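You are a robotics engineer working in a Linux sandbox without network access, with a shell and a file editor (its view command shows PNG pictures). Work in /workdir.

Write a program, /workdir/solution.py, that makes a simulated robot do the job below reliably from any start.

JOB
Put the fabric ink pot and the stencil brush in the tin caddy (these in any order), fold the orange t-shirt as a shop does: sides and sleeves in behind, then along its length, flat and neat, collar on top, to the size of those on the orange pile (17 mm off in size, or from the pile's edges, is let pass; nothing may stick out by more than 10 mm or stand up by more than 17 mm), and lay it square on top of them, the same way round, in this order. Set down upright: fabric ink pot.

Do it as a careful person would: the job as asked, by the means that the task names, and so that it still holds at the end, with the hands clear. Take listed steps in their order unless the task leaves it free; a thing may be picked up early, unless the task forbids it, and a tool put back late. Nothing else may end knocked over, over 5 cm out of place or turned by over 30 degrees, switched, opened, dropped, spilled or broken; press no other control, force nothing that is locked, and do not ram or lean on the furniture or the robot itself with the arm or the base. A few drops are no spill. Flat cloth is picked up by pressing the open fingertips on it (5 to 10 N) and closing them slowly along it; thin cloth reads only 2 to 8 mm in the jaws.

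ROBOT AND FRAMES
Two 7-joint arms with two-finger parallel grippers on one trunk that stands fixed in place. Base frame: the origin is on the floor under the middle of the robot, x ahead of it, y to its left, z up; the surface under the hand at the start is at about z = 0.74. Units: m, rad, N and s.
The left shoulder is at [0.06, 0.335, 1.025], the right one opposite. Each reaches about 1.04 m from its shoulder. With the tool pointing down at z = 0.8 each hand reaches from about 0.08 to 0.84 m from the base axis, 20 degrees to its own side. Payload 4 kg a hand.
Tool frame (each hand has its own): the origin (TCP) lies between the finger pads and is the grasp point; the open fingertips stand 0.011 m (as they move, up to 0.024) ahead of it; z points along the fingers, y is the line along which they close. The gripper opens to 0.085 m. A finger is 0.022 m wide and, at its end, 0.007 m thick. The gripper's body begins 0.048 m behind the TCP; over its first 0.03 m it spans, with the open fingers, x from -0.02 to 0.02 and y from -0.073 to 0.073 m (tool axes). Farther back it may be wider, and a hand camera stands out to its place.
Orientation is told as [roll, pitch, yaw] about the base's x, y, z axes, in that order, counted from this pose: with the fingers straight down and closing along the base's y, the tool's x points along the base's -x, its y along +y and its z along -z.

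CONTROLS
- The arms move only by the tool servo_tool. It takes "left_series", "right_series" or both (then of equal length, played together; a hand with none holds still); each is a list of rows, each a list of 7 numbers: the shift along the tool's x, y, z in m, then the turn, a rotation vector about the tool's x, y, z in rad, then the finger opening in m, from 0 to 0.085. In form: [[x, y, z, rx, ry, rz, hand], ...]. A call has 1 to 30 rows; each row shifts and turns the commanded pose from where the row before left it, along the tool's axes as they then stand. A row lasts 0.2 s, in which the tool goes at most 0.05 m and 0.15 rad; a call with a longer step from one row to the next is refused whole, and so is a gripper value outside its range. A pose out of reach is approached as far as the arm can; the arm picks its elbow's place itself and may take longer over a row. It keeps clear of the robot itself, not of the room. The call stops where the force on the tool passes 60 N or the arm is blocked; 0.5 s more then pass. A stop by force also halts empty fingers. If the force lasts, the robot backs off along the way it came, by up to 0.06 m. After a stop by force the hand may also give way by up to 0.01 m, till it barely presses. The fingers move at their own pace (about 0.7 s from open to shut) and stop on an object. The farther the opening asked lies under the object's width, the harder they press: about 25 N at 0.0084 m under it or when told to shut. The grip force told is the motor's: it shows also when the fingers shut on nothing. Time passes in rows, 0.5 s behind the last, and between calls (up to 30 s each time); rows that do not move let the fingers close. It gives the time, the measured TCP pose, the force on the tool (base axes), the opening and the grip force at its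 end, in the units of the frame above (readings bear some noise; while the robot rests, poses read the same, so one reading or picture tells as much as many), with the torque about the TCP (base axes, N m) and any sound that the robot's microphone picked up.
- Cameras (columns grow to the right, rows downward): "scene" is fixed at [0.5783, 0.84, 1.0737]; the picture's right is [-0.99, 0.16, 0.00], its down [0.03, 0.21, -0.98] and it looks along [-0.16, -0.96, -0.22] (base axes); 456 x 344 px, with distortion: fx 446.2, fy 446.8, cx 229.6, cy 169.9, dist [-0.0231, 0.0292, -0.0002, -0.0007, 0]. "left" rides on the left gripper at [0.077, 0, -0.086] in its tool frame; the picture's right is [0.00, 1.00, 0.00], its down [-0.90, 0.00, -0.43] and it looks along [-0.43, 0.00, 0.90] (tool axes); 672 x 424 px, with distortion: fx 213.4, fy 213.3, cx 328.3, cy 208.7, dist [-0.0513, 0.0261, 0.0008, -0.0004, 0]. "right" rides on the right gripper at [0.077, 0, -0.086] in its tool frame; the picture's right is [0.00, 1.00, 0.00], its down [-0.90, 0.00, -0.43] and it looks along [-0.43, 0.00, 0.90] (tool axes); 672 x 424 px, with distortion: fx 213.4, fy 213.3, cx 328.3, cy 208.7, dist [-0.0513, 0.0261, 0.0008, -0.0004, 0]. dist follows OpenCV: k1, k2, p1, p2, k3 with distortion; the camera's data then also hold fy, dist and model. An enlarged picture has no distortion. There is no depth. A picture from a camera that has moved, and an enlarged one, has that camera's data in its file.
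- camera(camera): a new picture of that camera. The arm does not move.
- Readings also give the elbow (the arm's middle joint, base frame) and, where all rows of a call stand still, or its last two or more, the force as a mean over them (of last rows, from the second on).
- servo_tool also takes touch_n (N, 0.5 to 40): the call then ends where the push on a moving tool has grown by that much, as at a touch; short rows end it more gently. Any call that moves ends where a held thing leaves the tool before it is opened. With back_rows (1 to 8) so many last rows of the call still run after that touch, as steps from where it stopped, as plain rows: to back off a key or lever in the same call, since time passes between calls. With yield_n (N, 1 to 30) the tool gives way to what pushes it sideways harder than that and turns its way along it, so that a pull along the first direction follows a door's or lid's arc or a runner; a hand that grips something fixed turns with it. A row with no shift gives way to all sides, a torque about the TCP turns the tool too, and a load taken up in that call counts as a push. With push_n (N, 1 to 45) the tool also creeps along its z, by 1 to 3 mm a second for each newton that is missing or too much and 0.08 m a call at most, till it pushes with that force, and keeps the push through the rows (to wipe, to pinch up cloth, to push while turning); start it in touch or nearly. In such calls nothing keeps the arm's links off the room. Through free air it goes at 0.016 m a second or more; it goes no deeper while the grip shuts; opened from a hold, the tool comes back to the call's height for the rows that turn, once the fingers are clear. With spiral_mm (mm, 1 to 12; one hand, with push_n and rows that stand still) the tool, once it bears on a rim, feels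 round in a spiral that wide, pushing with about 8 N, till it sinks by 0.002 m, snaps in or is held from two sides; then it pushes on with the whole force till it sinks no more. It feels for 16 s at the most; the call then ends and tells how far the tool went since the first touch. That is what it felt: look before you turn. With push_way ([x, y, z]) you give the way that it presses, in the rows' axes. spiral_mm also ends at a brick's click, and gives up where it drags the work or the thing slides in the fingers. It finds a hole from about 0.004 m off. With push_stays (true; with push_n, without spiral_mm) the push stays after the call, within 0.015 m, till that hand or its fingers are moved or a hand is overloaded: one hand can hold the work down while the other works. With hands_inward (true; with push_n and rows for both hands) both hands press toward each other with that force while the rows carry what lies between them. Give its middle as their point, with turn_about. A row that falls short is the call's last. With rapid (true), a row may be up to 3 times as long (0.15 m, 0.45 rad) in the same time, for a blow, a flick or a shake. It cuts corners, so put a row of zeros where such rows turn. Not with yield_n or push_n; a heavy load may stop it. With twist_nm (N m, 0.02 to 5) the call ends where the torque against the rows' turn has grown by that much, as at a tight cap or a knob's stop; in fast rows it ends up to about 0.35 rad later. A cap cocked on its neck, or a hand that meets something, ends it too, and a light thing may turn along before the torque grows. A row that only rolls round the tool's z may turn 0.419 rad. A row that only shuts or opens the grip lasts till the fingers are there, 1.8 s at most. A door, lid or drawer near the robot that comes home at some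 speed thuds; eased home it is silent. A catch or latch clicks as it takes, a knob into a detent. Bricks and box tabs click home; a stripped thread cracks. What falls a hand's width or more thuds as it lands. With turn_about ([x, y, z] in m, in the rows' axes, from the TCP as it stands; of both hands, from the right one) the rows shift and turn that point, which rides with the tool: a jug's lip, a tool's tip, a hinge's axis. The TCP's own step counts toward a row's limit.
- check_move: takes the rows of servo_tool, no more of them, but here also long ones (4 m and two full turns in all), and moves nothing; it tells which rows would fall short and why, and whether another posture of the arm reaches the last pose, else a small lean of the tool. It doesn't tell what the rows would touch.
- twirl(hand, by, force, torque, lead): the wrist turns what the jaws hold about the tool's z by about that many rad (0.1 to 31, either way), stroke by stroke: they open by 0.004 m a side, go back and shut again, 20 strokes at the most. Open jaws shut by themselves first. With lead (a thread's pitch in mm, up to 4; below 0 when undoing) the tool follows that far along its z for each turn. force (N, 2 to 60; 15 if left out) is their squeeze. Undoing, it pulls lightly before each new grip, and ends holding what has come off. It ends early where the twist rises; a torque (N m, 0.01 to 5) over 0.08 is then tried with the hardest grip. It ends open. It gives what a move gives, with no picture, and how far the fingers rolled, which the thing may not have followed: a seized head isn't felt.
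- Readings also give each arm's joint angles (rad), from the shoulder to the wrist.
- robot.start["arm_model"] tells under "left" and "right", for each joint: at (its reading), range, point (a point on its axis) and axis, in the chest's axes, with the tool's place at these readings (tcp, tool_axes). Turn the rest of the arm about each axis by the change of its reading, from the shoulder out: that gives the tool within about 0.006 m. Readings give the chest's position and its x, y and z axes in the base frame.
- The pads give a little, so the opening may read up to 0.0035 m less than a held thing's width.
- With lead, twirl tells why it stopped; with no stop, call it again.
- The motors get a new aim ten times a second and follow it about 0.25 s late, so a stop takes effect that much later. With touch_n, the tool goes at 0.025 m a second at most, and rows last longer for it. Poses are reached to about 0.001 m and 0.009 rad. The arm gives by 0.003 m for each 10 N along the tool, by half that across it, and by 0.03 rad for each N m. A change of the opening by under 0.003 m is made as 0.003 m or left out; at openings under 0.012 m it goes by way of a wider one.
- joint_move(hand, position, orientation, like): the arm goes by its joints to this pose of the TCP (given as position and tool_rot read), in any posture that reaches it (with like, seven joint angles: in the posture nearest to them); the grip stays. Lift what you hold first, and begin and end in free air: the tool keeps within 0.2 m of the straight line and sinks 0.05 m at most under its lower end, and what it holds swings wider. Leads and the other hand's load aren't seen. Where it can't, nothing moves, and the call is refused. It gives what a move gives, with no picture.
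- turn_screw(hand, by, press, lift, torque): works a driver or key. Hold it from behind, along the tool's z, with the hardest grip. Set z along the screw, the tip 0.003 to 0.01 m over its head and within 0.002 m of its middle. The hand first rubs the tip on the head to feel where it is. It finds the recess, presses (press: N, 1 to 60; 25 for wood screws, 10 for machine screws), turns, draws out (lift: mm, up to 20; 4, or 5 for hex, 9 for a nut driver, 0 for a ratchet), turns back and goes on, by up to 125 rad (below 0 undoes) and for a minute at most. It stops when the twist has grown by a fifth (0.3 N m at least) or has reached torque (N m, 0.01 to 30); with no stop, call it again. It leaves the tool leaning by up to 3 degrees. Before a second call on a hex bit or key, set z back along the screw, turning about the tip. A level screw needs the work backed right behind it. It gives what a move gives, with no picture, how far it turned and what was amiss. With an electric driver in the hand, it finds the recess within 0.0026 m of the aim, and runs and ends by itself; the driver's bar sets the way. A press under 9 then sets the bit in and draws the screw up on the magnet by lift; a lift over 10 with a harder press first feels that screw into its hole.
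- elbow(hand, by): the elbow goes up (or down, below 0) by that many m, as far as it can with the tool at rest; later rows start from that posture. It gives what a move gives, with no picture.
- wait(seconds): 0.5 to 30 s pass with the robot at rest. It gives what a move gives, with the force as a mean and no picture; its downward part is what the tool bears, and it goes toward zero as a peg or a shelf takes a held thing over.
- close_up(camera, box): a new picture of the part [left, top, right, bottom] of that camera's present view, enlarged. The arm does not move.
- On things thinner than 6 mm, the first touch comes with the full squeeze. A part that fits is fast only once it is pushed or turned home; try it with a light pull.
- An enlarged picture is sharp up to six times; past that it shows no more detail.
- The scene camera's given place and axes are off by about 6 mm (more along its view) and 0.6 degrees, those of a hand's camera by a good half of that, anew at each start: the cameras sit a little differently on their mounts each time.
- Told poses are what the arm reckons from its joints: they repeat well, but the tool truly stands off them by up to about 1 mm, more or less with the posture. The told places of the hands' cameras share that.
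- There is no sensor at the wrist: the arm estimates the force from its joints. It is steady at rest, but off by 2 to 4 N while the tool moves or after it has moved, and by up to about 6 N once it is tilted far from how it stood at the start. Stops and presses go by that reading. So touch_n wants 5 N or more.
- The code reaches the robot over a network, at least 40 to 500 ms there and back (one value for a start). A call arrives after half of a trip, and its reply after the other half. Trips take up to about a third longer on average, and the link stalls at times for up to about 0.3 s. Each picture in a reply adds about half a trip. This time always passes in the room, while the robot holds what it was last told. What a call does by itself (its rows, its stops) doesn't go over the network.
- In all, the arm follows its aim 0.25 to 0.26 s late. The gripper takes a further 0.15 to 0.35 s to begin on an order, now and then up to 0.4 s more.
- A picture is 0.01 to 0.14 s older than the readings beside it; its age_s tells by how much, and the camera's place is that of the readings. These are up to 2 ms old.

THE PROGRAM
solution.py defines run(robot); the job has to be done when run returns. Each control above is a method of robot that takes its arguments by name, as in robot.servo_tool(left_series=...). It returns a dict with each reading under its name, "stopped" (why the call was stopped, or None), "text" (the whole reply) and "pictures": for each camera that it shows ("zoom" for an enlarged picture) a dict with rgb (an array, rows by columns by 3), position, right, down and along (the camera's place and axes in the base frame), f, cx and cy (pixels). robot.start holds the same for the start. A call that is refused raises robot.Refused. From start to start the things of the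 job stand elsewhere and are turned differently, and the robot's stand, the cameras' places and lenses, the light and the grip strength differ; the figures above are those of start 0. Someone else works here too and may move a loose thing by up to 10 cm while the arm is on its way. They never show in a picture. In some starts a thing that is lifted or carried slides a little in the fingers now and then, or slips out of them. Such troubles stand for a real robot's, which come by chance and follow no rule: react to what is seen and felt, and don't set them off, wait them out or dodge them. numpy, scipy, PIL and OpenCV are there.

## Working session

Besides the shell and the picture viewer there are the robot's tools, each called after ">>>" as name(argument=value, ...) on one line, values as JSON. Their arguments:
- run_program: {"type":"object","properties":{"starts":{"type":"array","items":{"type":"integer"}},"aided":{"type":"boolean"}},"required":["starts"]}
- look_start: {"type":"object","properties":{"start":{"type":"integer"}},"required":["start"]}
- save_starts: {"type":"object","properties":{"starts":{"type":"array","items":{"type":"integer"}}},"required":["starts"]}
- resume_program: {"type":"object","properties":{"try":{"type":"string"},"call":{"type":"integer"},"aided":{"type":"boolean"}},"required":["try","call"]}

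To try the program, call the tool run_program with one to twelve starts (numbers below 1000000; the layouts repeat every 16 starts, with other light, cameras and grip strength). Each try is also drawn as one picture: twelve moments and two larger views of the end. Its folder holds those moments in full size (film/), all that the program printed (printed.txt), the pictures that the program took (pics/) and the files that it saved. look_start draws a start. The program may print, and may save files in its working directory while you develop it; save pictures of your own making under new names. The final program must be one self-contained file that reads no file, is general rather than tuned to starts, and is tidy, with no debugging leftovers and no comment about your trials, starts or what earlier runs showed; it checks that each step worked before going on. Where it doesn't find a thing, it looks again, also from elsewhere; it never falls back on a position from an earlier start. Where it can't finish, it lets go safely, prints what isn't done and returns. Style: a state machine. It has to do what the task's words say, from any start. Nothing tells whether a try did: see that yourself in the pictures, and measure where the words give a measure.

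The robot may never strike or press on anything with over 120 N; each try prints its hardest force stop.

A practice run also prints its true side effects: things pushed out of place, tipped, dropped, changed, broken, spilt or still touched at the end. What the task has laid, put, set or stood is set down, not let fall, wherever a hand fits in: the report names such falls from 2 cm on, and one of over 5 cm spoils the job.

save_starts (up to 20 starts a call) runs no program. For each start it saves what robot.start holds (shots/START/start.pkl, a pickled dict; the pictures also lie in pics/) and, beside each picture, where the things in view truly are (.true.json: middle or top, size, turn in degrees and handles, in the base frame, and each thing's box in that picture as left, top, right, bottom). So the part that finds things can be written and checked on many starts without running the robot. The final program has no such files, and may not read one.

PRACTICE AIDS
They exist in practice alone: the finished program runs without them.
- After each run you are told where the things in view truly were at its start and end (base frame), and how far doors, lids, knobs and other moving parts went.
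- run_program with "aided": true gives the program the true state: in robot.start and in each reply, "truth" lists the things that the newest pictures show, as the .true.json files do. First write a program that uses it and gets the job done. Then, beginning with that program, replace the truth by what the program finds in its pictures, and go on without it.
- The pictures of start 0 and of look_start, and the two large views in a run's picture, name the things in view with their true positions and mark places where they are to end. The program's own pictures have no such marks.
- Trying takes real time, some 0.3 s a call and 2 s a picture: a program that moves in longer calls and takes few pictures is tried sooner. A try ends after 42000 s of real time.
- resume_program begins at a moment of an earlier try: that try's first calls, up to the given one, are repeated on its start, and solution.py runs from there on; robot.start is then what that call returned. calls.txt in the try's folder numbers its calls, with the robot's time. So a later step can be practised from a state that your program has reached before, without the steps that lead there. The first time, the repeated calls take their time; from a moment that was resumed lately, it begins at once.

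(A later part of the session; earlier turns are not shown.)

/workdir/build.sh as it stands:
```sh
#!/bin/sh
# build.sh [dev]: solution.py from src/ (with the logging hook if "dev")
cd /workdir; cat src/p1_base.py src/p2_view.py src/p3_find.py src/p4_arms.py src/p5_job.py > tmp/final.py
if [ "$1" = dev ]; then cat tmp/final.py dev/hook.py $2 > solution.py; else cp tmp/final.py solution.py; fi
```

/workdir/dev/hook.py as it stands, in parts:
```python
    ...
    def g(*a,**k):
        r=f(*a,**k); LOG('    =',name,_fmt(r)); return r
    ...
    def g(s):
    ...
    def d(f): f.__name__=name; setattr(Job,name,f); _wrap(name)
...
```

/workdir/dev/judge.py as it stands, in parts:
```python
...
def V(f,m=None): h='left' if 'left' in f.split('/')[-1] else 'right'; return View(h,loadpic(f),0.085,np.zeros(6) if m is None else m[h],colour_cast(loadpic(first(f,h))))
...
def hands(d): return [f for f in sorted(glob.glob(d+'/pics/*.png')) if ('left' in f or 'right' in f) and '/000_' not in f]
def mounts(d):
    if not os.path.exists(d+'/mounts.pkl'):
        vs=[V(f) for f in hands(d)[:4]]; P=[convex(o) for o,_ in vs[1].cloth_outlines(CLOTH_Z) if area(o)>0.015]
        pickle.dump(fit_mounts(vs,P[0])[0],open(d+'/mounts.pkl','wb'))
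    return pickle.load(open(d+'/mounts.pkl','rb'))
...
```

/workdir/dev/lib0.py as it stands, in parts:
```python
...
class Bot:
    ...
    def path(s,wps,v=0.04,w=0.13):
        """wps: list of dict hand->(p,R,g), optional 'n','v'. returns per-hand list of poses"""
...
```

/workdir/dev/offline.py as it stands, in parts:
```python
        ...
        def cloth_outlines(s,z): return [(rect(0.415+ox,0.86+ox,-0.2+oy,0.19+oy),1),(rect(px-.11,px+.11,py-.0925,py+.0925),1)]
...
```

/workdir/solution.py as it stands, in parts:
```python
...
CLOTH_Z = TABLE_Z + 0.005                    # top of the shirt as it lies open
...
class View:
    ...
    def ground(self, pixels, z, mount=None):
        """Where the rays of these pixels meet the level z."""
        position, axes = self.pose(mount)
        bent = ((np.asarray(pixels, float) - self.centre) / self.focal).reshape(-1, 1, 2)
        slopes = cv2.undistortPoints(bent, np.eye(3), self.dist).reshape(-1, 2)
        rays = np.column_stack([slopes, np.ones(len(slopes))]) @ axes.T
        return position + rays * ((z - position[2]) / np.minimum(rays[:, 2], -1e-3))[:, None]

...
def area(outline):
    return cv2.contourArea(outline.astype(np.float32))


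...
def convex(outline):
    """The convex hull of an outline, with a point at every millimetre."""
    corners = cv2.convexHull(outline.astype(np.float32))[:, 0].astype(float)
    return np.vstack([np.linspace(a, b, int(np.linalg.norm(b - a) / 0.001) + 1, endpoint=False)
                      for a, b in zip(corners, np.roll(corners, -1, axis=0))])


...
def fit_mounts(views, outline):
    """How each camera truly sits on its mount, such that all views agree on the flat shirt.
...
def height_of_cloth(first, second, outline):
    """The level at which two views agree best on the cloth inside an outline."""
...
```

```bash
cd /workdir && sed -i -E "s/2 \* yellowness - 0\.[0-9]+,/2 * yellowness - 0.6,/" src/p2_view.py; cat dev/fact.py; sed -n 1,45p dev/x18.py; python3 dev/fact.py '04[12]' 2>/dev/null | tail -12
```

```text
# fact.py RUN... : responses per try + main effects (dev builds that log VAR {...})
import sys,glob,re,ast; sys.path.insert(0,'/workdir/dev')
from judge import *
from strips2 import find
def resp(d):
    if os.path.exists(d+'/resp.pkl'): return pickle.load(open(d+'/resp.pkl','rb'))
    s=open(d+'/log.txt').read(); var=ast.literal_eval(re.findall(r'VAR (\{.*\})',s)[0]); im,o,v,P=top(d); u,w=o.T
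    t=ast.literal_eval(re.findall(r'TRUTH inspect (\{.*\})',s)[-1]); c=P.local(np.array(t['own_corners']))*1e3; n=P.local(np.array(t['neck']))*1e3
    st=[float(x) for x in re.findall(r'measure_strip \S+ (\S+)x(\S+)',s)[-1]]; held=[float(x)*1e3 for x in re.findall(r'HELD (\S+) (\S+)',s)[-1]]
    near=u<-85
    r=dict(W=np.ptp(w),L=w.max(),R=-w.min(),nL=w[near].max(),nR=-w[near].min(),far=u.max(),near=-u.min(),top=(t['top_z']-0.8)*1e3,neck=np.ravel(n)[1],hemL=c[0,1],hemR=-c[1,1],slR=c[2,1],slL=-c[3,1],strip=st[1]*1e3,hL=held[0],hR=held[1])
    pickle.dump((var,r),open(d+'/resp.pkl','wb')); return var,r
if __name__=='__main__':
    X=[];Y=[]
    runs=[a for a in sys.argv[1:] if a[0]!='-']
    for k,r in enumerate(runs):
        for d in sorted(glob.glob(f'runs/{r}_start*'),key=lambda s:int(s.split('start')[1])):
            try: var,y=resp(d)
            except Exception as e: print(d,'ERR',repr(e)[:70]); continue
            if not X: print(' '*24+''.join('%6s'%k for k in y))
            X.append(list(var.values())); Y.append(list(y.values()))
            if k==len(runs)-1 and '-q' not in sys.argv: print('%-13s %-10s'%(d[5:],''.join(map(str,var.values())))+''.join('%6.0f'%x if i<14 else '%6.1f'%x for i,x in enumerate(y.values())))
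    X=np.array(X,float); Y=np.array(Y); keep=X.std(0)>0; names=[n for n,k in zip(var,keep) if k]; A=np.c_[np.ones(len(X)),X[:,keep]]; B=np.linalg.lstsq(A,Y,rcond=None)[0]
    for n,b in zip(['base']+names,B): print('%-24s'%n+''.join('%6.1f'%x for x in b))
    sd=np.sqrt(((Y-A@B)**2).sum(0)/max(1,len(Y)-A.shape[1])); print('%-24s'%'resid sd'+''.join('%6.1f'%x for x in sd)); print('%-24s'%'se of effect'+''.join('%6.1f'%x for x in sd*2/np.sqrt(len(Y))))
    print('%-24s'%'mean'+''.join('%6.1f'%x for x in Y.mean(0)))

# factorial over the middle hold and the strip's shape
NAMES='inboard lowpress upright shoulder hem bow opening'.split()
def DESIGN(n):
    g=[1,1,0,1,1,1,0,0,0,1,0]; i=n%12
    row=[0]*11 if i==11 else g[-i:]+g[:-i] if i else g
    if n//12%2: row=[1-x for x in row]
    cols=[[0,1,2,3,4,5,6],[2,9,5,0,7,10,3]][n//24%2]
    return {k:row[c] for k,c in zip(NAMES,cols)}
V=DESIGN(11)
def APPLY(v):
    global V,FIRST_FOLD,STRIP,MIDDLE_PINCH
    V=v
    FIRST_FOLD=(0.005-0.005*V['hem'],-0.008-0.007*V['shoulder']); STRIP=(0.008-0.011*V['hem'],-0.016-0.012*V['shoulder'])
    MIDDLE_PINCH=0.068+0.012*V['opening']
def middle_hold(frame,z,tilt=0.0,squeeze=0.0,upright=0.0,leans=None,opening=None,**more):
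    share=max(0.0,squeeze/SQUEEZE); sp=dict(SPREAD); base=np.array([43.,9.])
    if V['inboard'] and squeeze>=0: sp={'left':0.040,'right':-0.042}; squeeze=0.0; base=np.array([45.,6.])
    places={h:frame.point(v=v-squeeze*np.sign(v),z=z) for h,v in sp.items()}
    if leans is None: leans=base-upright-8*V['upright']*min(1,upright/6)**3+squeeze*np.array(TOE_IN)
    bow=12*V['bow']*share
    return {**{h:tips_at(places[h],about('z',frame.yaw-90)@about('x',tilt)@hand_axes(b,lean),opening) for h,lean,b in zip(HANDS,leans,(bow,-bow))},**more}
_pinch=Job.pinch
def _pinch2(s,hold,height,opening,reads,force):
    if force==10 and V['lowpress']: height=0.0
    return _pinch(s,hold,height,opening,reads,force)
Job.pinch=_pinch2
_tp=Job.turn_onto_pile
def _t2(s):
    s.target=s.target.moved(u=0.004*V['opening']); r=_tp(s)
    if 'LOG' in globals(): LOG('    HELD',s.arms.width('left'),s.arms.width('right'))
    return r
_t2.__name__='turn_onto_pile'; Job.turn_onto_pile=_t2
#RUN
def run(robot):
    APPLY(DESIGN(START())); LOG('VAR',V)
    Job(robot).run()
042_start623  1111111      193    92   101    75    87   110   121    20     0    48    54    55    52   165   7.6   7.6
base                     197.3  97.0 100.3  80.0  85.8 118.5 112.9  21.5  -4.4  53.2  37.4  36.8  35.0 175.6   6.1   6.7
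inboard                    2.0   2.9  -0.8   0.6   0.5  -0.7   0.5  -0.5   4.3   3.9   0.5  -1.3  -4.7   1.2   0.0   0.0
lowpress                   1.0   0.8   0.2  -1.4   1.3  -2.9   3.5  -0.3   0.1   8.2  11.8   7.8   2.8  -0.7   0.3   0.2
upright                   -5.4  -9.1   3.7  -4.7   1.5  -3.3   1.0  -1.8  -5.5 -22.4   4.2  -9.8  12.3   1.2   0.1   0.1
shoulder                  -2.8  -2.0  -0.8   0.0  -1.3   0.8  -0.3  -0.7   0.4  -8.2   3.4   3.8  11.6  -4.2   0.2   0.4
hem                       -1.6  -0.4  -1.2   0.5  -2.0   2.7  -0.2   0.2   1.9  -1.1  -6.5  -0.4  -0.5  -5.7   0.1  -0.2
bow                       -3.1  -2.3  -0.8  -0.1   0.4  -1.1   0.7  -1.3  -1.7  -7.5   2.7   3.4   1.5   1.0  -0.1   0.0
opening                    4.5   3.2   1.3   0.2   1.4  -2.1  -0.4  -0.5   0.2  16.7   2.2   5.6  -0.8  -1.3   0.8   0.5
resid sd                   5.7   4.0   5.2   4.8   2.3   3.7   2.7   2.3   6.8  14.8  11.7   8.5  10.8   3.6   0.5   0.4
se of effect               2.4   1.7   2.2   2.0   1.0   1.5   1.1   1.0   2.8   6.2   4.9   3.5   4.5   1.5   0.2   0.2
mean                     194.8  93.8 101.0  77.6  86.8 115.1 115.3  19.0  -4.4  49.0  46.5  41.9  45.6 171.4   6.8   7.2
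```

```bash
cd /workdir && cat > tmp/e.py <<'E'
import sys; sys.path.insert(0,'dev'); from ed import *
job('FIRST_FOLD = (0.005, -0.015) ','FIRST_FOLD = (0.003, -0.015) ')
job('STRIP = (0.008, -0.028) ','STRIP = (0.001, -0.028) ')
E
python3 tmp/e.py; cat > tmp/mt.py <<'E'
import sys; sys.path.insert(0,'dev')
from judge import *
from multiprocessing import Pool
def go(d):
    try: old=mounts(d)
    except Exception: return None
    F=hands(d); vs=[V(f) for f in F[:4]]; P=[convex(o) for o,_ in vs[1].cloth_outlines(CLOTH_Z) if area(o)>0.015]
    m,e=fit_mounts(vs,P[0]); h=height_of_cloth(V(F[5],m),V(F[4],m),P[1]); g=lambda mm:vs[1].ground([[330,100]],.745,mm['right'])[0]
    return d[5:],e*1e3,h*1e3,np.linalg.norm(g(m)-g(old))*1e3
R=[r for r in Pool(2).map(go,sorted(glob.glob('runs/04[3-6]_start*')+glob.glob('runs/039*')+glob.glob('runs/032_start105')),1) if r]
print(len(R),np.percentile([r[1:] for r in R],[0,50,95,100],axis=0).T.round(2)); print(sorted(R,key=lambda r:-r[3])[:3])
E
python3 tmp/mt.py; ./build.sh; python3 dev/offline.py 0 13 2>&1 | grep layout; awk 'length>130' solution.py | wc -l; rm -rf tmp/src_047; cp -r src tmp/src_047
```

```text
61 [[1.90e-01 2.40e-01 3.70e-01 6.60e-01]
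 [7.73e+02 7.77e+02 7.79e+02 7.80e+02]
 [0.00e+00 3.10e-01 8.00e-01 1.38e+00]]
[('044_start650', 0.22385798938202167, 776.0, np.float64(1.3795425319221524)), ('039_start408', 0.2520086986120933, 777.0, np.float64(0.8880988548071319)), ('044_start648', 0.2658877827529139, 777.0, np.float64(0.8729957563655295))]
layout 0 t=230 ['r90/15', 'r51/15']
layout 13 t=261 ['r90/15', 'l-17/15', 'r-25/15']
0
```

>>> run_program(starts=[712,713,714,715,716,717,718,719,720,721,722,723], aided=false)

```text
start 712: the program ran to its end; ended at 291 s after 112 calls; force stops 0; side effects: none; picture: runs/047_start712/film.png
truly, at the start (base frame, m): fabric ink pot middle [0.526, -0.217, 0.766], turned -81.0 degrees; tin caddy top [0.735, -0.365, 0.743], turned -90.0 degrees; stencil brush middle [0.608, 0.306, 0.752], turned 137.0 degrees; orange t-shirt middle [0.646, -0.005, 0.742], its own corners (two of the hem, then the upper outer ends) [[0.415, 0.162, 0.742], [0.415, -0.171, 0.742], [0.761, -0.257, 0.743], [0.761, 0.247, 0.743]], the middle of its top edge [0.849, -0.005, 0.742], 100% lying open; folded orange t-shirt middle [0.53, -0.359, 0.771], turned -90.0 degrees; folded orange t-shirt middle [0.529, -0.368, 0.75], turned -93.0 degrees; tin caddy middle [0.735, -0.365, 0.755], turned -90.0 degrees
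truly, at the end (base frame, m): fabric ink pot middle [0.757, -0.399, 0.77], turned -171.0 degrees; tin caddy top [0.735, -0.365, 0.743], turned -90.0 degrees; stencil brush middle [0.735, -0.331, 0.756], turned 128.0 degrees; orange t-shirt middle [0.518, -0.352, 0.795], its own corners (two of the hem, then the upper outer ends) [[0.586, -0.307, 0.792], [0.602, -0.405, 0.788], [0.594, -0.313, 0.8], [0.565, -0.402, 0.794]], the middle of its top edge [0.635, -0.355, 0.784], 28% lying open; folded orange t-shirt middle [0.53, -0.359, 0.771], turned -90.0 degrees; folded orange t-shirt middle [0.529, -0.368, 0.75], turned -93.0 degrees; tin caddy middle [0.735, -0.365, 0.755], turned -90.0 degrees; checked napkin middle [0.607, 0.469, 0.76], its own corners [[0.706, 0.527, 0.741], [0.652, 0.406, 0.741], [0.652, 0.416, 0.756], [0.493, 0.545, 0.741]], 28% lying open
The job is done.

start 713: the program ran to its end; ended at 296 s after 112 calls; force stops 0; side effects: none; picture: runs/047_start713/film.png
truly, at the start (base frame, m): fabric ink pot middle [0.559, -0.206, 0.766], turned -86.0 degrees; tin caddy top [0.735, -0.365, 0.743], turned -90.0 degrees; stencil brush middle [0.61, 0.287, 0.752], turned -83.0 degrees; orange t-shirt middle [0.646, -0.005, 0.742], its own corners (two of the hem, then the upper outer ends) [[0.415, 0.161, 0.742], [0.415, -0.172, 0.742], [0.761, -0.258, 0.743], [0.761, 0.247, 0.743]], the middle of its top edge [0.849, -0.005, 0.742], 100% lying open; folded orange t-shirt middle [0.536, -0.36, 0.771], turned -89.0 degrees; folded orange t-shirt middle [0.535, -0.368, 0.75], turned -91.0 degrees
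truly, at the end (base frame, m): fabric ink pot middle [0.759, -0.403, 0.77], turned -180.0 degrees; tin caddy top [0.735, -0.365, 0.743], turned -90.0 degrees; stencil brush middle [0.738, -0.332, 0.756], turned -50.0 degrees; orange t-shirt middle [0.524, -0.357, 0.796], its own corners (two of the hem, then the upper outer ends) [[0.596, -0.314, 0.783], [0.6, -0.396, 0.791], [0.6, -0.318, 0.8], [0.575, -0.412, 0.795]], the middle of its top edge [0.642, -0.351, 0.783], 27% lying open; folded orange t-shirt middle [0.536, -0.36, 0.771], turned -89.0 degrees; folded orange t-shirt middle [0.535, -0.368, 0.75], turned -91.0 degrees; tin caddy middle [0.735, -0.365, 0.755], turned -90.0 degrees
The job is done.

start 714: the program ran to its end; ended at 264 s after 98 calls; force stops 0; side effects: none; picture: runs/047_start714/film.png
truly, at the start (base frame, m): fabric ink pot middle [0.493, -0.269, 0.766], turned -91.0 degrees; tin caddy top [0.735, -0.415, 0.743], turned -90.0 degrees; stencil brush middle [0.478, 0.168, 0.787], turned -58.0 degrees; orange t-shirt middle [0.646, -0.055, 0.742], its own corners (two of the hem, then the upper outer ends) [[0.415, 0.112, 0.742], [0.415, -0.221, 0.742], [0.761, -0.307, 0.743], [0.761, 0.197, 0.743]], the middle of its top edge [0.849, -0.055, 0.742], 100% lying open; folded orange t-shirt middle [0.536, -0.41, 0.771], turned -89.0 degrees; folded orange t-shirt middle [0.535, -0.418, 0.75], turned -91.0 degrees
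truly, at the end (base frame, m): fabric ink pot middle [0.753, -0.448, 0.77], turned 177.0 degrees; tin caddy top [0.735, -0.415, 0.743], turned -90.0 degrees; stencil brush middle [0.76, -0.378, 0.791], turned -116.0 degrees; orange t-shirt middle [0.526, -0.408, 0.797], its own corners (two of the hem, then the upper outer ends) [[0.619, -0.33, 0.792], [0.618, -0.468, 0.786], [0.573, -0.366, 0.8], [0.583, -0.402, 0.796]], the middle of its top edge [0.639, -0.43, 0.783], 28% lying open; folded orange t-shirt middle [0.536, -0.41, 0.771], turned -89.0 degrees; folded orange t-shirt middle [0.535, -0.418, 0.75], turned -91.0 degrees; tin caddy middle [0.735, -0.415, 0.755], turned -90.0 degrees
The job is done.

start 715: the program ran to its end; ended at 268 s after 95 calls; force stops 0; side effects: none; picture: runs/047_start715/film.png
truly, at the start (base frame, m): fabric ink pot middle [0.54, -0.206, 0.766], turned -71.0 degrees; tin caddy top [0.735, -0.365, 0.743], turned -90.0 degrees; stencil brush middle [0.565, 0.238, 0.787], turned -105.0 degrees; orange t-shirt middle [0.646, -0.005, 0.742], its own corners (two of the hem, then the upper outer ends) [[0.415, 0.162, 0.742], [0.415, -0.171, 0.742], [0.761, -0.257, 0.743], [0.761, 0.247, 0.743]], the middle of its top edge [0.849, -0.005, 0.742], 100% lying open; folded orange t-shirt middle [0.536, -0.36, 0.771], turned -89.0 degrees; folded orange t-shirt middle [0.535, -0.368, 0.75], turned -91.0 degrees; tin caddy middle [0.735, -0.365, 0.755], turned -90.0 degrees
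truly, at the end (base frame, m): fabric ink pot middle [0.752, -0.396, 0.77], turned -163.0 degrees; tin caddy top [0.735, -0.365, 0.743], turned -90.0 degrees; stencil brush middle [0.759, -0.327, 0.791], turned -154.0 degrees; orange t-shirt middle [0.527, -0.355, 0.793], its own corners (two of the hem, then the upper outer ends) [[0.619, -0.31, 0.784], [0.61, -0.397, 0.786], [0.589, -0.305, 0.796], [0.584, -0.401, 0.793]], the middle of its top edge [0.645, -0.358, 0.783], 28% lying open; folded orange t-shirt middle [0.536, -0.36, 0.771], turned -89.0 degrees; folded orange t-shirt middle [0.535, -0.368, 0.75], turned -91.0 degrees; tin caddy middle [0.735, -0.365, 0.755], turned -90.0 degrees
The job is done.

start 716: the program ran to its end; ended at 303 s after 112 calls; force stops 0; side effects: none; picture: runs/047_start716/film.png
truly, at the start (base frame, m): fabric ink pot middle [0.56, -0.203, 0.766], turned -90.0 degrees; tin caddy top [0.735, -0.365, 0.743], turned -90.0 degrees; stencil brush middle [0.536, 0.324, 0.752], turned -72.0 degrees; orange t-shirt middle [0.646, -0.005, 0.742], its own corners (two of the hem, then the upper outer ends) [[0.415, 0.162, 0.742], [0.415, -0.171, 0.742], [0.761, -0.257, 0.743], [0.761, 0.247, 0.743]], the middle of its top edge [0.849, -0.005, 0.742], 100% lying open; folded orange t-shirt middle [0.536, -0.36, 0.771], turned -89.0 degrees; folded orange t-shirt middle [0.535, -0.368, 0.75], turned -91.0 degrees; tin caddy middle [0.735, -0.365, 0.755], turned -90.0 degrees
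truly, at the end (base frame, m): fabric ink pot middle [0.755, -0.403, 0.77], turned 174.0 degrees; tin caddy top [0.735, -0.365, 0.743], turned -90.0 degrees; stencil brush middle [0.738, -0.331, 0.756], turned -52.0 degrees; orange t-shirt middle [0.522, -0.358, 0.796], its own corners (two of the hem, then the upper outer ends) [[0.605, -0.307, 0.785], [0.598, -0.394, 0.791], [0.593, -0.314, 0.804], [0.578, -0.412, 0.797]], the middle of its top edge [0.64, -0.36, 0.783], 29% lying open; folded orange t-shirt middle [0.536, -0.36, 0.771], turned -89.0 degrees; folded orange t-shirt middle [0.535, -0.368, 0.75], turned -91.0 degrees; tin caddy middle [0.735, -0.365, 0.755], turned -90.0 degrees
The job is done.

start 717: the program ran to its end; ended at 311 s after 112 calls; force stops 0; side effects: none; picture: runs/047_start717/film.png
truly, at the start (base frame, m): fabric ink pot middle [0.578, -0.208, 0.766], turned -85.0 degrees; tin caddy top [0.785, -0.365, 0.743], turned -90.0 degrees; stencil brush middle [0.535, 0.265, 0.752], turned -17.0 degrees; orange t-shirt middle [0.696, -0.005, 0.742], its own corners (two of the hem, then the upper outer ends) [[0.465, 0.161, 0.742], [0.465, -0.172, 0.742], [0.811, -0.258, 0.743], [0.811, 0.247, 0.743]], the middle of its top edge [0.899, -0.005, 0.742], 100% lying open; folded orange t-shirt middle [0.586, -0.36, 0.771], turned -89.0 degrees; folded orange t-shirt middle [0.585, -0.368, 0.75], turned -91.0 degrees; tin caddy middle [0.785, -0.365, 0.755], turned -90.0 degrees
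truly, at the end (base frame, m): fabric ink pot middle [0.802, -0.401, 0.77], turned -179.0 degrees; tin caddy top [0.785, -0.365, 0.743], turned -90.0 degrees; stencil brush middle [0.786, -0.33, 0.756], turned -50.0 degrees; orange t-shirt middle [0.574, -0.359, 0.797], its own corners (two of the hem, then the upper outer ends) [[0.666, -0.312, 0.783], [0.629, -0.386, 0.798], [0.65, -0.32, 0.793], [0.601, -0.411, 0.806]], the middle of its top edge [0.687, -0.357, 0.783], 27% lying open; folded orange t-shirt middle [0.586, -0.36, 0.771], turned -89.0 degrees; folded orange t-shirt middle [0.585, -0.369, 0.75], turned -91.0 degrees; tin caddy middle [0.785, -0.365, 0.755], turned -90.0 degrees; checked napkin middle [0.657, 0.469, 0.76], its own corners [[0.756, 0.527, 0.741], [0.703, 0.406, 0.741], [0.702, 0.416, 0.756], [0.543, 0.545, 0.741]], 28% lying open
The job is done.

start 718: the program ran to its end; ended at 295 s after 115 calls; force stops 0; side effects: none; picture: runs/047_start718/film.png
truly, at the start (base frame, m): fabric ink pot middle [0.481, -0.212, 0.766], turned -94.0 degrees; tin caddy top [0.735, -0.365, 0.743], turned -90.0 degrees; stencil brush middle [0.523, 0.214, 0.752], turned 153.0 degrees; orange t-shirt middle [0.646, -0.005, 0.742], its own corners (two of the hem, then the upper outer ends) [[0.415, 0.162, 0.742], [0.415, -0.171, 0.742], [0.761, -0.257, 0.743], [0.761, 0.247, 0.743]], the middle of its top edge [0.849, -0.005, 0.742], 100% lying open; folded orange t-shirt middle [0.536, -0.36, 0.771], turned -89.0 degrees; folded orange t-shirt middle [0.535, -0.368, 0.75], turned -91.0 degrees; checked napkin middle [0.607, 0.469, 0.76], its own corners [[0.706, 0.527, 0.741], [0.652, 0.406, 0.741], [0.652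, 0.416, 0.756], [0.493, 0.545, 0.741]], 28% lying open; tin caddy middle [0.735, -0.365, 0.755], turned -90.0 degrees
truly, at the end (base frame, m): fabric ink pot middle [0.755, -0.399, 0.77], turned 173.0 degrees; tin caddy top [0.735, -0.365, 0.743], turned -90.0 degrees; stencil brush middle [0.737, -0.334, 0.756], turned -53.0 degrees; orange t-shirt middle [0.521, -0.352, 0.796], its own corners (two of the hem, then the upper outer ends) [[0.588, -0.301, 0.787], [0.608, -0.38, 0.786], [0.587, -0.306, 0.798], [0.581, -0.398, 0.798]], the middle of its top edge [0.639, -0.343, 0.783], 28% lying open; folded orange t-shirt middle [0.536, -0.36, 0.771], turned -89.0 degrees; folded orange t-shirt middle [0.535, -0.368, 0.75], turned -91.0 degrees; tin caddy middle [0.735, -0.365, 0.755], turned -90.0 degrees
The job is done.

start 719: the program ran to its end; ended at 284 s after 112 calls; force stops 0; side effects: none; picture: runs/047_start719/film.png
truly, at the start (base frame, m): fabric ink pot middle [0.513, -0.206, 0.766], turned -102.0 degrees; tin caddy top [0.735, -0.365, 0.743], turned -90.0 degrees; stencil brush middle [0.615, 0.241, 0.752], turned -26.0 degrees; orange t-shirt middle [0.646, -0.005, 0.742], its own corners (two of the hem, then the upper outer ends) [[0.415, 0.161, 0.742], [0.415, -0.172, 0.742], [0.761, -0.258, 0.743], [0.761, 0.247, 0.743]], the middle of its top edge [0.849, -0.005, 0.742], 100% lying open; folded orange t-shirt middle [0.536, -0.36, 0.771], turned -89.0 degrees; folded orange t-shirt middle [0.535, -0.368, 0.75], turned -91.0 degrees; tin caddy middle [0.735, -0.365, 0.755], turned -90.0 degrees; checked napkin middle [0.607, 0.469, 0.76], its own corners [[0.706, 0.527, 0.741], [0.653, 0.406, 0.741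], [0.652, 0.416, 0.756], [0.493, 0.545, 0.741]], 28% lying open
truly, at the end (base frame, m): fabric ink pot middle [0.76, -0.403, 0.77], turned 165.0 degrees; tin caddy top [0.735, -0.365, 0.743], turned -90.0 degrees; stencil brush middle [0.737, -0.332, 0.756], turned 127.0 degrees; orange t-shirt middle [0.523, -0.357, 0.797], its own corners (two of the hem, then the upper outer ends) [[0.598, -0.308, 0.783], [0.606, -0.404, 0.791], [0.599, -0.321, 0.796], [0.571, -0.383, 0.793]], the middle of its top edge [0.639, -0.36, 0.783], 28% lying open; folded orange t-shirt middle [0.536, -0.36, 0.771], turned -89.0 degrees; folded orange t-shirt middle [0.535, -0.368, 0.75], turned -91.0 degrees; tin caddy middle [0.735, -0.365, 0.755], turned -90.0 degrees
The job is done.

start 720: the program ran to its end; ended at 255 s after 95 calls; force stops 0; side effects: none; picture: runs/047_start720/film.png
truly, at the start (base frame, m): fabric ink pot middle [0.51, -0.214, 0.766], turned -98.0 degrees; tin caddy top [0.735, -0.365, 0.743], turned -90.0 degrees; stencil brush middle [0.545, 0.254, 0.787], turned -113.0 degrees; orange t-shirt middle [0.646, -0.005, 0.742], its own corners (two of the hem, then the upper outer ends) [[0.415, 0.162, 0.742], [0.415, -0.171, 0.742], [0.761, -0.257, 0.743], [0.761, 0.247, 0.743]], the middle of its top edge [0.849, -0.005, 0.742], 100% lying open; folded orange t-shirt middle [0.536, -0.36, 0.771], turned -89.0 degrees; folded orange t-shirt middle [0.535, -0.368, 0.75], turned -91.0 degrees; tin caddy middle [0.735, -0.365, 0.755], turned -90.0 degrees; checked napkin middle [0.607, 0.469, 0.76], its own corners [[0.706, 0.527, 0.741], [0.652, 0.406, 0.741], [0.652, 0.416, 0.756], [0.493, 0.545, 0.741]], 28%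 lying open
truly, at the end (base frame, m): fabric ink pot middle [0.752, -0.398, 0.77], turned 171.0 degrees; tin caddy top [0.735, -0.365, 0.743], turned -90.0 degrees; stencil brush middle [0.758, -0.326, 0.791], turned -162.0 degrees; orange t-shirt middle [0.523, -0.357, 0.797], its own corners (two of the hem, then the upper outer ends) [[0.609, -0.322, 0.784], [0.586, -0.366, 0.791], [0.597, -0.316, 0.8], [0.571, -0.413, 0.801]], the middle of its top edge [0.642, -0.35, 0.783], 27% lying open; folded orange t-shirt middle [0.536, -0.36, 0.771], turned -89.0 degrees; folded orange t-shirt middle [0.535, -0.368, 0.75], turned -91.0 degrees; tin caddy middle [0.735, -0.365, 0.755], turned -90.0 degrees; checked napkin middle [0.607, 0.469, 0.76], its own corners [[0.706, 0.527, 0.741], [0.652, 0.406, 0.741], [0.652, 0.416, 0.756], [0.493, 0.545, 0.741]], 28% lying open
The job is done.

start 721: the program ran to its end; ended at 241 s after 95 calls; force stops 0; side effects: none; picture: runs/047_start721/film.png
truly, at the start (base frame, m): fabric ink pot middle [0.573, -0.209, 0.766], turned -89.0 degrees; tin caddy top [0.735, -0.365, 0.743], turned -90.0 degrees; stencil brush middle [0.595, 0.273, 0.787], turned -57.0 degrees; orange t-shirt middle [0.646, -0.005, 0.742], its own corners (two of the hem, then the upper outer ends) [[0.415, 0.162, 0.742], [0.415, -0.171, 0.742], [0.761, -0.257, 0.743], [0.761, 0.247, 0.743]], the middle of its top edge [0.849, -0.005, 0.742], 100% lying open; folded orange t-shirt middle [0.536, -0.36, 0.771], turned -89.0 degrees; folded orange t-shirt middle [0.535, -0.368, 0.75], turned -91.0 degrees; tin caddy middle [0.735, -0.365, 0.755], turned -90.0 degrees
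truly, at the end (base frame, m): fabric ink pot middle [0.754, -0.396, 0.77], turned 179.0 degrees; tin caddy top [0.735, -0.365, 0.743], turned -90.0 degrees; stencil brush middle [0.755, -0.326, 0.791], turned -107.0 degrees; orange t-shirt middle [0.525, -0.355, 0.796], its own corners (two of the hem, then the upper outer ends) [[0.619, -0.298, 0.786], [0.588, -0.392, 0.789], [0.585, -0.303, 0.801], [0.588, -0.407, 0.794]], the middle of its top edge [0.645, -0.353, 0.783], 29% lying open; folded orange t-shirt middle [0.536, -0.36, 0.771], turned -89.0 degrees; folded orange t-shirt middle [0.535, -0.368, 0.75], turned -91.0 degrees; tin caddy middle [0.735, -0.365, 0.755], turned -90.0 degrees
The job is done.

start 722: the program ran to its end; ended at 285 s after 104 calls; force stops 0; side effects: none; picture: runs/047_start722/film.png
truly, at the start (base frame, m): fabric ink pot middle [0.564, -0.206, 0.766], turned -87.0 degrees; tin caddy top [0.735, -0.365, 0.743], turned -90.0 degrees; stencil brush middle [0.5, 0.181, 0.787], turned -96.0 degrees; orange t-shirt middle [0.646, -0.005, 0.742], its own corners (two of the hem, then the upper outer ends) [[0.415, 0.162, 0.742], [0.415, -0.171, 0.742], [0.761, -0.257, 0.743], [0.761, 0.247, 0.743]], the middle of its top edge [0.849, -0.005, 0.742], 100% lying open; folded orange t-shirt middle [0.536, -0.36, 0.771], turned -89.0 degrees; folded orange t-shirt middle [0.535, -0.368, 0.75], turned -91.0 degrees; tin caddy middle [0.735, -0.365, 0.755], turned -90.0 degrees
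truly, at the end (base frame, m): fabric ink pot middle [0.753, -0.398, 0.77], turned -178.0 degrees; tin caddy top [0.735, -0.365, 0.743], turned -90.0 degrees; stencil brush middle [0.76, -0.329, 0.791], turned -146.0 degrees; orange t-shirt middle [0.52, -0.36, 0.797], its own corners (two of the hem, then the upper outer ends) [[0.615, -0.339, 0.786], [0.589, -0.413, 0.792], [0.579, -0.307, 0.807], [0.561, -0.417, 0.802]], the middle of its top edge [0.633, -0.363, 0.783], 27% lying open; folded orange t-shirt middle [0.536, -0.36, 0.771], turned -89.0 degrees; folded orange t-shirt middle [0.535, -0.368, 0.75], turned -91.0 degrees; tin caddy middle [0.735, -0.365, 0.755], turned -90.0 degrees
The job is done.

start 723: the program ran to its end; ended at 278 s after 115 calls; force stops 0; side effects: none; picture: runs/047_start723/film.png
truly, at the start (base frame, m): fabric ink pot middle [0.559, -0.208, 0.766], turned -77.0 degrees; tin caddy top [0.735, -0.365, 0.743], turned -90.0 degrees; stencil brush middle [0.562, 0.296, 0.752], turned 133.0 degrees; orange t-shirt middle [0.646, -0.005, 0.742], its own corners (two of the hem, then the upper outer ends) [[0.415, 0.162, 0.742], [0.415, -0.171, 0.742], [0.761, -0.257, 0.743], [0.761, 0.247, 0.743]], the middle of its top edge [0.849, -0.005, 0.742], 100% lying open; folded orange t-shirt middle [0.536, -0.36, 0.771], turned -89.0 degrees; folded orange t-shirt middle [0.535, -0.368, 0.75], turned -91.0 degrees; checked napkin middle [0.607, 0.469, 0.76], its own corners [[0.706, 0.527, 0.741], [0.652, 0.406, 0.741], [0.652, 0.416, 0.756], [0.493, 0.545, 0.741]], 28% lying open; tin caddy middle [0.735, -0.365, 0.755], turned -90.0 degrees
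truly, at the end (base frame, m): fabric ink pot middle [0.756, -0.398, 0.77], turned -168.0 degrees; tin caddy top [0.735, -0.365, 0.743], turned -90.0 degrees; stencil brush middle [0.734, -0.33, 0.756], turned 128.0 degrees; orange t-shirt middle [0.525, -0.358, 0.796], its own corners (two of the hem, then the upper outer ends) [[0.601, -0.323, 0.796], [0.61, -0.397, 0.786], [0.598, -0.313, 0.807], [0.585, -0.403, 0.798]], the middle of its top edge [0.641, -0.365, 0.783], 28% lying open; folded orange t-shirt middle [0.536, -0.36, 0.771], turned -89.0 degrees; folded orange t-shirt middle [0.535, -0.368, 0.75], turned -91.0 degrees; tin caddy middle [0.735, -0.365, 0.755], turned -90.0 degrees
The job is done.
```

```bash
cd /workdir; cmp solution.py runs/047_start712/solution.py && echo same; python3 dev/judge.py 047 2>/dev/null
```

```text
same
047_start712       outline L +13 R  -4 far  +3 near  -3 size 198x230 | box L +12 R  +1 far +15 near  +6 size 202x251 | The job is done.
047_start713       outline L  -2 R  -2 far  +3 near  -1 size 186x231 | The job is done.
047_start714       outline L  +8 R  +4 far  +5 near  -6 size 201x228 | The job is done.
047_start715       outline L  +5 R  -2 far  +5 near  -5 size 192x229 | The job is done.
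047_start716       outline L  +1 R  +4 far  -0 near  +1 size 194x230 | The job is done.
047_start717       outline L  -0 R  +7 far  -1 near  -1 size 195x228 | The job is done.
047_start718       outline L +13 R  -4 far  +1 near  -1 size 198x229 | The job is done.
047_start719       outline L  +5 R  +1 far  +1 near  +0 size 195x230 | The job is done.
047_start720       outline L  -2 R  -5 far  +3 near  -1 size 182x231 | The job is done.
047_start721       outline L  +3 R  -3 far  +3 near  -3 size 189x229 | box L  +8 R  +3 far  +7 near  +4 size 200x241 | The job is done.
047_start722       outline L  +1 R  +1 far  -2 near  +6 size 191x233 | box L  -3 R -75 far  +3 near  +6 size 111x238 | The job is done.
047_start723       outline L  -3 R  -0 far  +1 near  -2 size 185x228 | box L  +2 R  +6 far  +9 near  +6 size 197x244 | The job is done.
```

View /workdir/tmp/m.png

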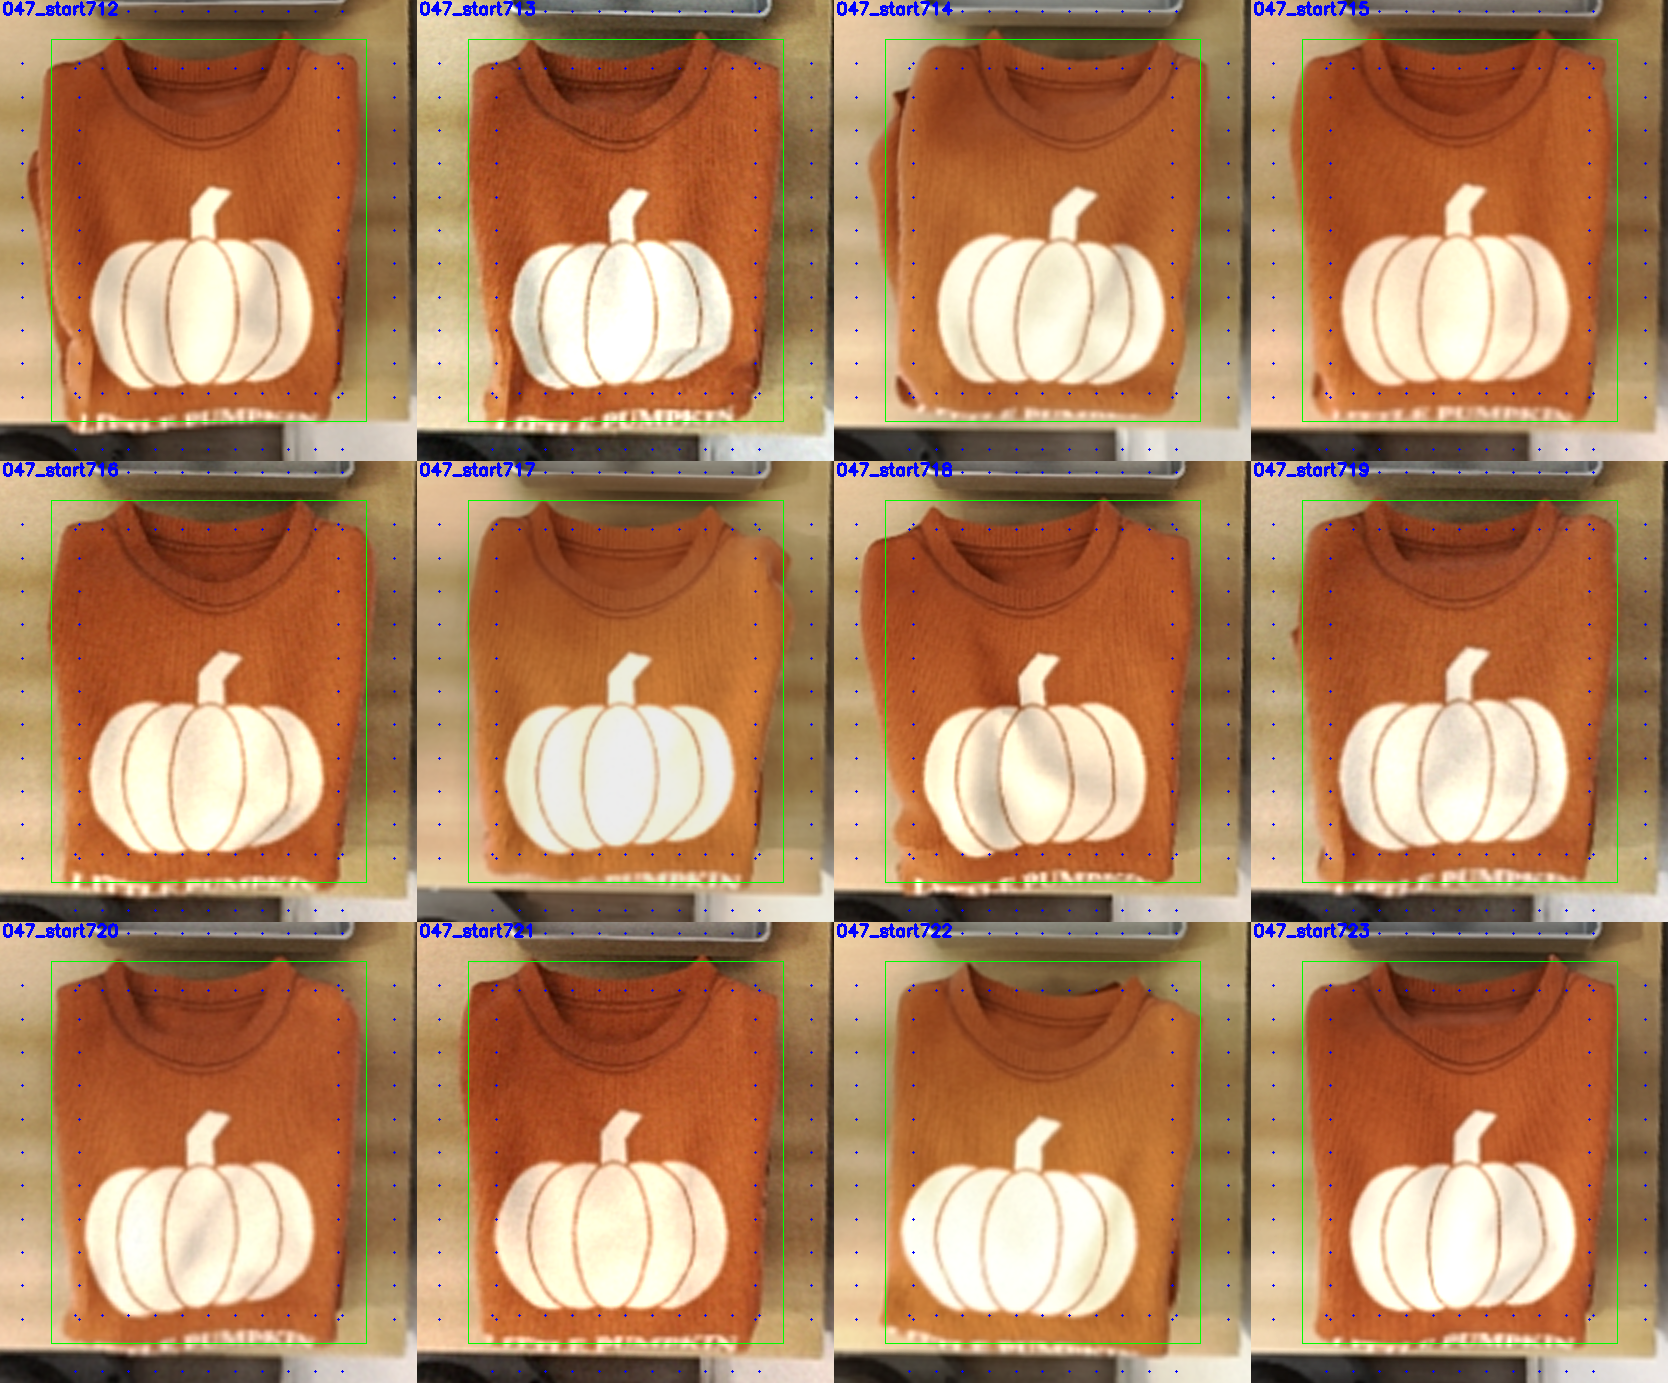

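```bash
cd /workdir && cat dev/stereo.py; cat dev/hook.py; cat dev/x19.py; for s in 712 713 714 715 716 717 718 719 720 721 722 723; do echo -n "$s: "; tail -1 runs/047_start$s/calls.txt; done
```

```text
# stereo.py RUN TAG -> tmp/h.png height maps (mm over the pile)
import sys,glob,pickle,re,cv2,numpy as np; sys.path.insert(0,'/workdir/dev')
from judge import *
def hmap(d,tag,z0=0.782,lo=0,hi=50,res=0.001,half=(0.125,0.11)):
    pics,m,told,fr=pickle.load(open(f'{d}/stereo_{tag}.pkl','rb')); P=Frame(*fr)
    Rm=told@cv2.Rodrigues(m[:3])[0]@told.T; sh=told@m[3:]
    us=np.arange(half[0],-half[0],-res); vs=np.arange(half[1],-half[1],-res); zs=np.arange(lo,hi+.1,1.0)
    G=[cv2.GaussianBlur(np.asarray(p['rgb'],np.float32).mean(2),(0,0),0.7) for p in pics]; G=[np.log(g+8) for g in G]; C=[]
    def warp(p,g,z):
        A=Rm@np.column_stack([p['right'],p['down'],p['along']]); q=(P.grid(us,vs,z)-(np.array(p['position'])+sh))@A
        px=(q[...,:2]/q[...,2:]*p['f']+[p['cx'],p['cy']]).astype(np.float32); return cv2.remap(g,px[...,0],px[...,1],cv2.INTER_LINEAR)
    B=lambda a,s:cv2.GaussianBlur(a,(0,0),s)
    for z in zs:
        W=[warp(p,g,z0+z/1e3) for p,g in zip(pics,G)]; W=[w-B(w,4) for w in W]; W=[w/np.sqrt(B(w*w,3)+2e-5) for w in W]
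        C.append(B(W[0]*W[1]+W[0]*W[2]+W[1]*W[2],5)/3)
    C=np.array(C); H=zs[C.argmax(0)]; conf=C.max(0)
    im=warp(pics[2],np.asarray(pics[2]['rgb']),z0+0.026)
    return cv2.medianBlur(H.astype(np.uint8),7),conf,im,us,vs
if __name__=='__main__':
    T=[];A=[]
    for d in sorted(glob.glob(f'runs/{sys.argv[1]}_start*')):
        try: H,conf,im,us,vs=hmap(d,sys.argv[2])
        except Exception as e: print(d,e); continue
        ok=(im[...,0].astype(float)>1.45*im[...,1])|(im.min(2)>150); inner=(np.abs(us)[:,None]<0.11)&(np.abs(vs)[None]<0.085)&(conf>0.25)
        Hm=np.where(inner,H,0); i,j=np.unravel_index(cv2.GaussianBlur(Hm.astype(np.float32),(0,0),3).argmax(),H.shape)
        print(d[5:],'max',H[i,j],'at u %.0f v %.0f'%(us[i]*1e3,vs[j]*1e3),'median',np.median(H[inner]),'conf %.2f'%np.median(conf))
        c=cv2.applyColorMap(np.clip((H.astype(float)-12)*255/32,0,255).astype(np.uint8),cv2.COLORMAP_TURBO); c[conf<0.2]=128
        c=cv2.resize(c,None,fx=1.3,fy=1.3); cv2.putText(c,d[-3:],(2,14),0,0.5,(255,255,255),2); T.append(c); A.append(np.where(conf>0.25,H,np.nan))
    M=np.nanmedian(A,0); print(np.round(M[15:-10:20,20:-10:20]).astype(int))
    T+=[np.zeros_like(T[0])]*(-len(T)%4); cv2.imwrite('tmp/h.png',np.vstack([np.hstack(T[i:i+4]) for i in range(0,len(T),4)]))


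# ======================= dev hook
import time as _t, pickle as _pk
_T0=_t.time(); _N=[0]; STOP_AT=None; SHOTS=True
def LOG(*a): open('log.txt','a').write(' '.join(map(str,a))+'\n')
np.set_printoptions(precision=4,suppress=True,linewidth=200)
_call=Arms.call
def _logged(s,control,**k):
    _N[0]+=1
    try: r=_call(s,control,**k)
    except Trouble as e: LOG('   REFUSED',e); raise
    d=s.readings; hs=[h for h in HANDS if h+'_series' in k or k.get('hand')==h]
    LOG(f"  [{_N[0]}] t={d['clock']:.1f} {control} {k.get('camera','')}",{a:k[a] for a in('touch_n','push_n') if a in k} or '',(r.get('stopped') or '')[:100])
    for h in hs: LOG('      ',h[0],np.round(d[h+'_position'],4),'F',d[h+'_wrist_force'],'w',d[h+'_grip_width'],'el',np.round(d[h+'_elbow'],2),'q',np.round(d[h+'_joint angles'],1))
    for l in r['text'].split('\n'):
        if 'reach' in l or 'sound' in l or 'short' in l: LOG('       !!',l[:200])
    return r
Arms.call=_logged
def TRUE(job,name,top=False):
    L=[t for t in job.arms.readings.get('truth') or [] if t['name']==name]
    return L[0] if L else None
def ZOOM(job,lo,hi,cam='scene'):
    p=job.arms.robot.start['pictures'][cam]; d=np.array([[x,y,z] for x in(lo[0],hi[0]) for y in(lo[1],hi[1]) for z in(lo[2],hi[2])])-p['position']; z=d@p['along']
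    u=p['f']*(d@p['right'])/z+p['cx']; v=p['f']*(d@p['down'])/z+p['cy']; H,W=p['rgb'].shape[:2]
    job.arms.call('close_up',camera=cam,box=[int(max(0,u.min()-10)),int(max(0,v.min()-10)),int(min(W,u.max()+10)),int(min(H,v.max()+10))])
def _fmt(x):
    if isinstance(x,Frame): return f'({x.x:.4f},{x.y:.4f},{x.yaw:.1f})'
    if isinstance(x,Panel): return f'{_fmt(x.frame)} {x.length:.4f}x{x.width:.4f} top {x.top:.3f}'
    if isinstance(x,Thing): return f'{x.kind.name} {_fmt(x.frame)} up={x.upright}'
    return str(x)
def _spy(name):
    f=globals()[name]
    def g(*a,**k):
        r=f(*a,**k); LOG('    =',name,_fmt(r)); return r
    globals()[name]=g
for _n in ('measure_shirt','measure_strip','measure_stack','find_caddy','find_thing','sag_of','height_of_cloth','fit_mounts'): _spy(_n)
def SHIRT(job,tag):
    t=TRUE(job,'orange t-shirt')
    if t: LOG('    TRUTH',tag,{k:t[k] for k in('corners','top_z','own_corners','neck') if k in t})
def _wrap(name):
    f=getattr(Job,name)
    def g(s):
        LOG(f'STATE {name} call={_N[0]} real={_t.time()-_T0:.0f}')
        if name==STOP_AT: return None
        _ST[0]=name
        if name=='take':
            t=TRUE(s,s.thing.kind.name); LOG('    TAKE',_fmt(s.thing),s.grip,t and (t['centre'],t['yaw']))
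        if SHOTS and name in("inspect",) and "scene" in s.arms.robot.start["pictures"]:
            c=s.pile.frame.point(z=0.74)
            ZOOM(s,c+([0,-0.1,0.02] if name=='lay_on_pile' else [-0.15,-0.13,0]),c+([0.25,0.1,0.3] if name=='lay_on_pile' else [0.15,0.13,0.11]))
        r=f(s)
        if name in('pinch_first_side','pinch_second_side','pinch_middle'): LOG('    PINCH',name,s.arms.width('left'),s.arms.width('right'))
        return r
    g.__name__=name; setattr(Job,name,g)
for _n in STATES if 'STATES' in globals() else ('survey locate approach take carry_across carry_to_caddy set_down check_caddy next_thing pinch_first_side fold_first_side pinch_second_side fold_second_side check_pile pinch_middle draw_onto_pile turn_onto_pile release inspect').split(): _wrap(_n)
import os as _os
def TICKET(name):
    for i in range(99):
        try: _os.mkdir(f'/workdir/tmp/tickets/{name}_{i}'); return i
        except FileExistsError: pass
import re as _re
def START(): return int(_re.search(r'start(\d+)',_os.getcwd()).group(1))
def RESUME(robot,run,holding=True):
    s=open(f'/workdir/runs/{run}_start{START()}/log.txt').read(); job=Job(robot)
    a=_re.findall(r'array\(\[(.*?)\]\)',s[s.index('= fit_mounts'):],_re.S)[:2]
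    job.arms.mounts=dict(zip(HANDS,[np.array([float(v) for v in x.split(',')]) for x in a]))
    def panel(n):
        v=[float(x) for x in _re.findall(n+r' \((\S+),(\S+),(\S+)\) (\S+)x(\S+) top (\S+)',s)[0]]; return Panel(Frame(*v[:3]),*v[3:])
    job.pile=panel('measure_stack'); job.shirt=panel('measure_shirt'); job.target=job.pile.frame; job.to_fetch=[]
    if holding: job.arms.asked={h:0.0 for h in HANDS}
    return job
_ST=['']
_cfa=Job.cloth_from_above
def _cfa2(s,*a,**k):
    try: return _cfa(s,*a,**k)
    finally:
        if _ST[0] in('pinch_second_side','pinch_middle','inspect'): SHIRT(s,_ST[0])
Job.cloth_from_above=_cfa2
def STATE(name):
    def d(f): f.__name__=name; setattr(Job,name,f); _wrap(name)
    return d


_tp=Job.turn_onto_pile
def _t2(s):
    r=_tp(s); LOG('    HELD',s.arms.width('left'),s.arms.width('right')); return r
_t2.__name__='turn_onto_pile'; Job.turn_onto_pile=_t2
def run(robot):
    LOG('VAR',{'far':int(START()%16==13)})
    Job(robot).run()
712: 112 291.0 s camera
713: 112 296.2 s camera
714: 98 263.9 s camera
715: 95 267.9 s camera
716: 112 302.8 s camera
717: 112 310.8 s camera
718: 115 295.2 s camera
719: 112 284.3 s camera
720: 95 255.0 s camera
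721: 95 241.1 s camera
722: 104 284.8 s camera
723: 115 278.4 s camera
```

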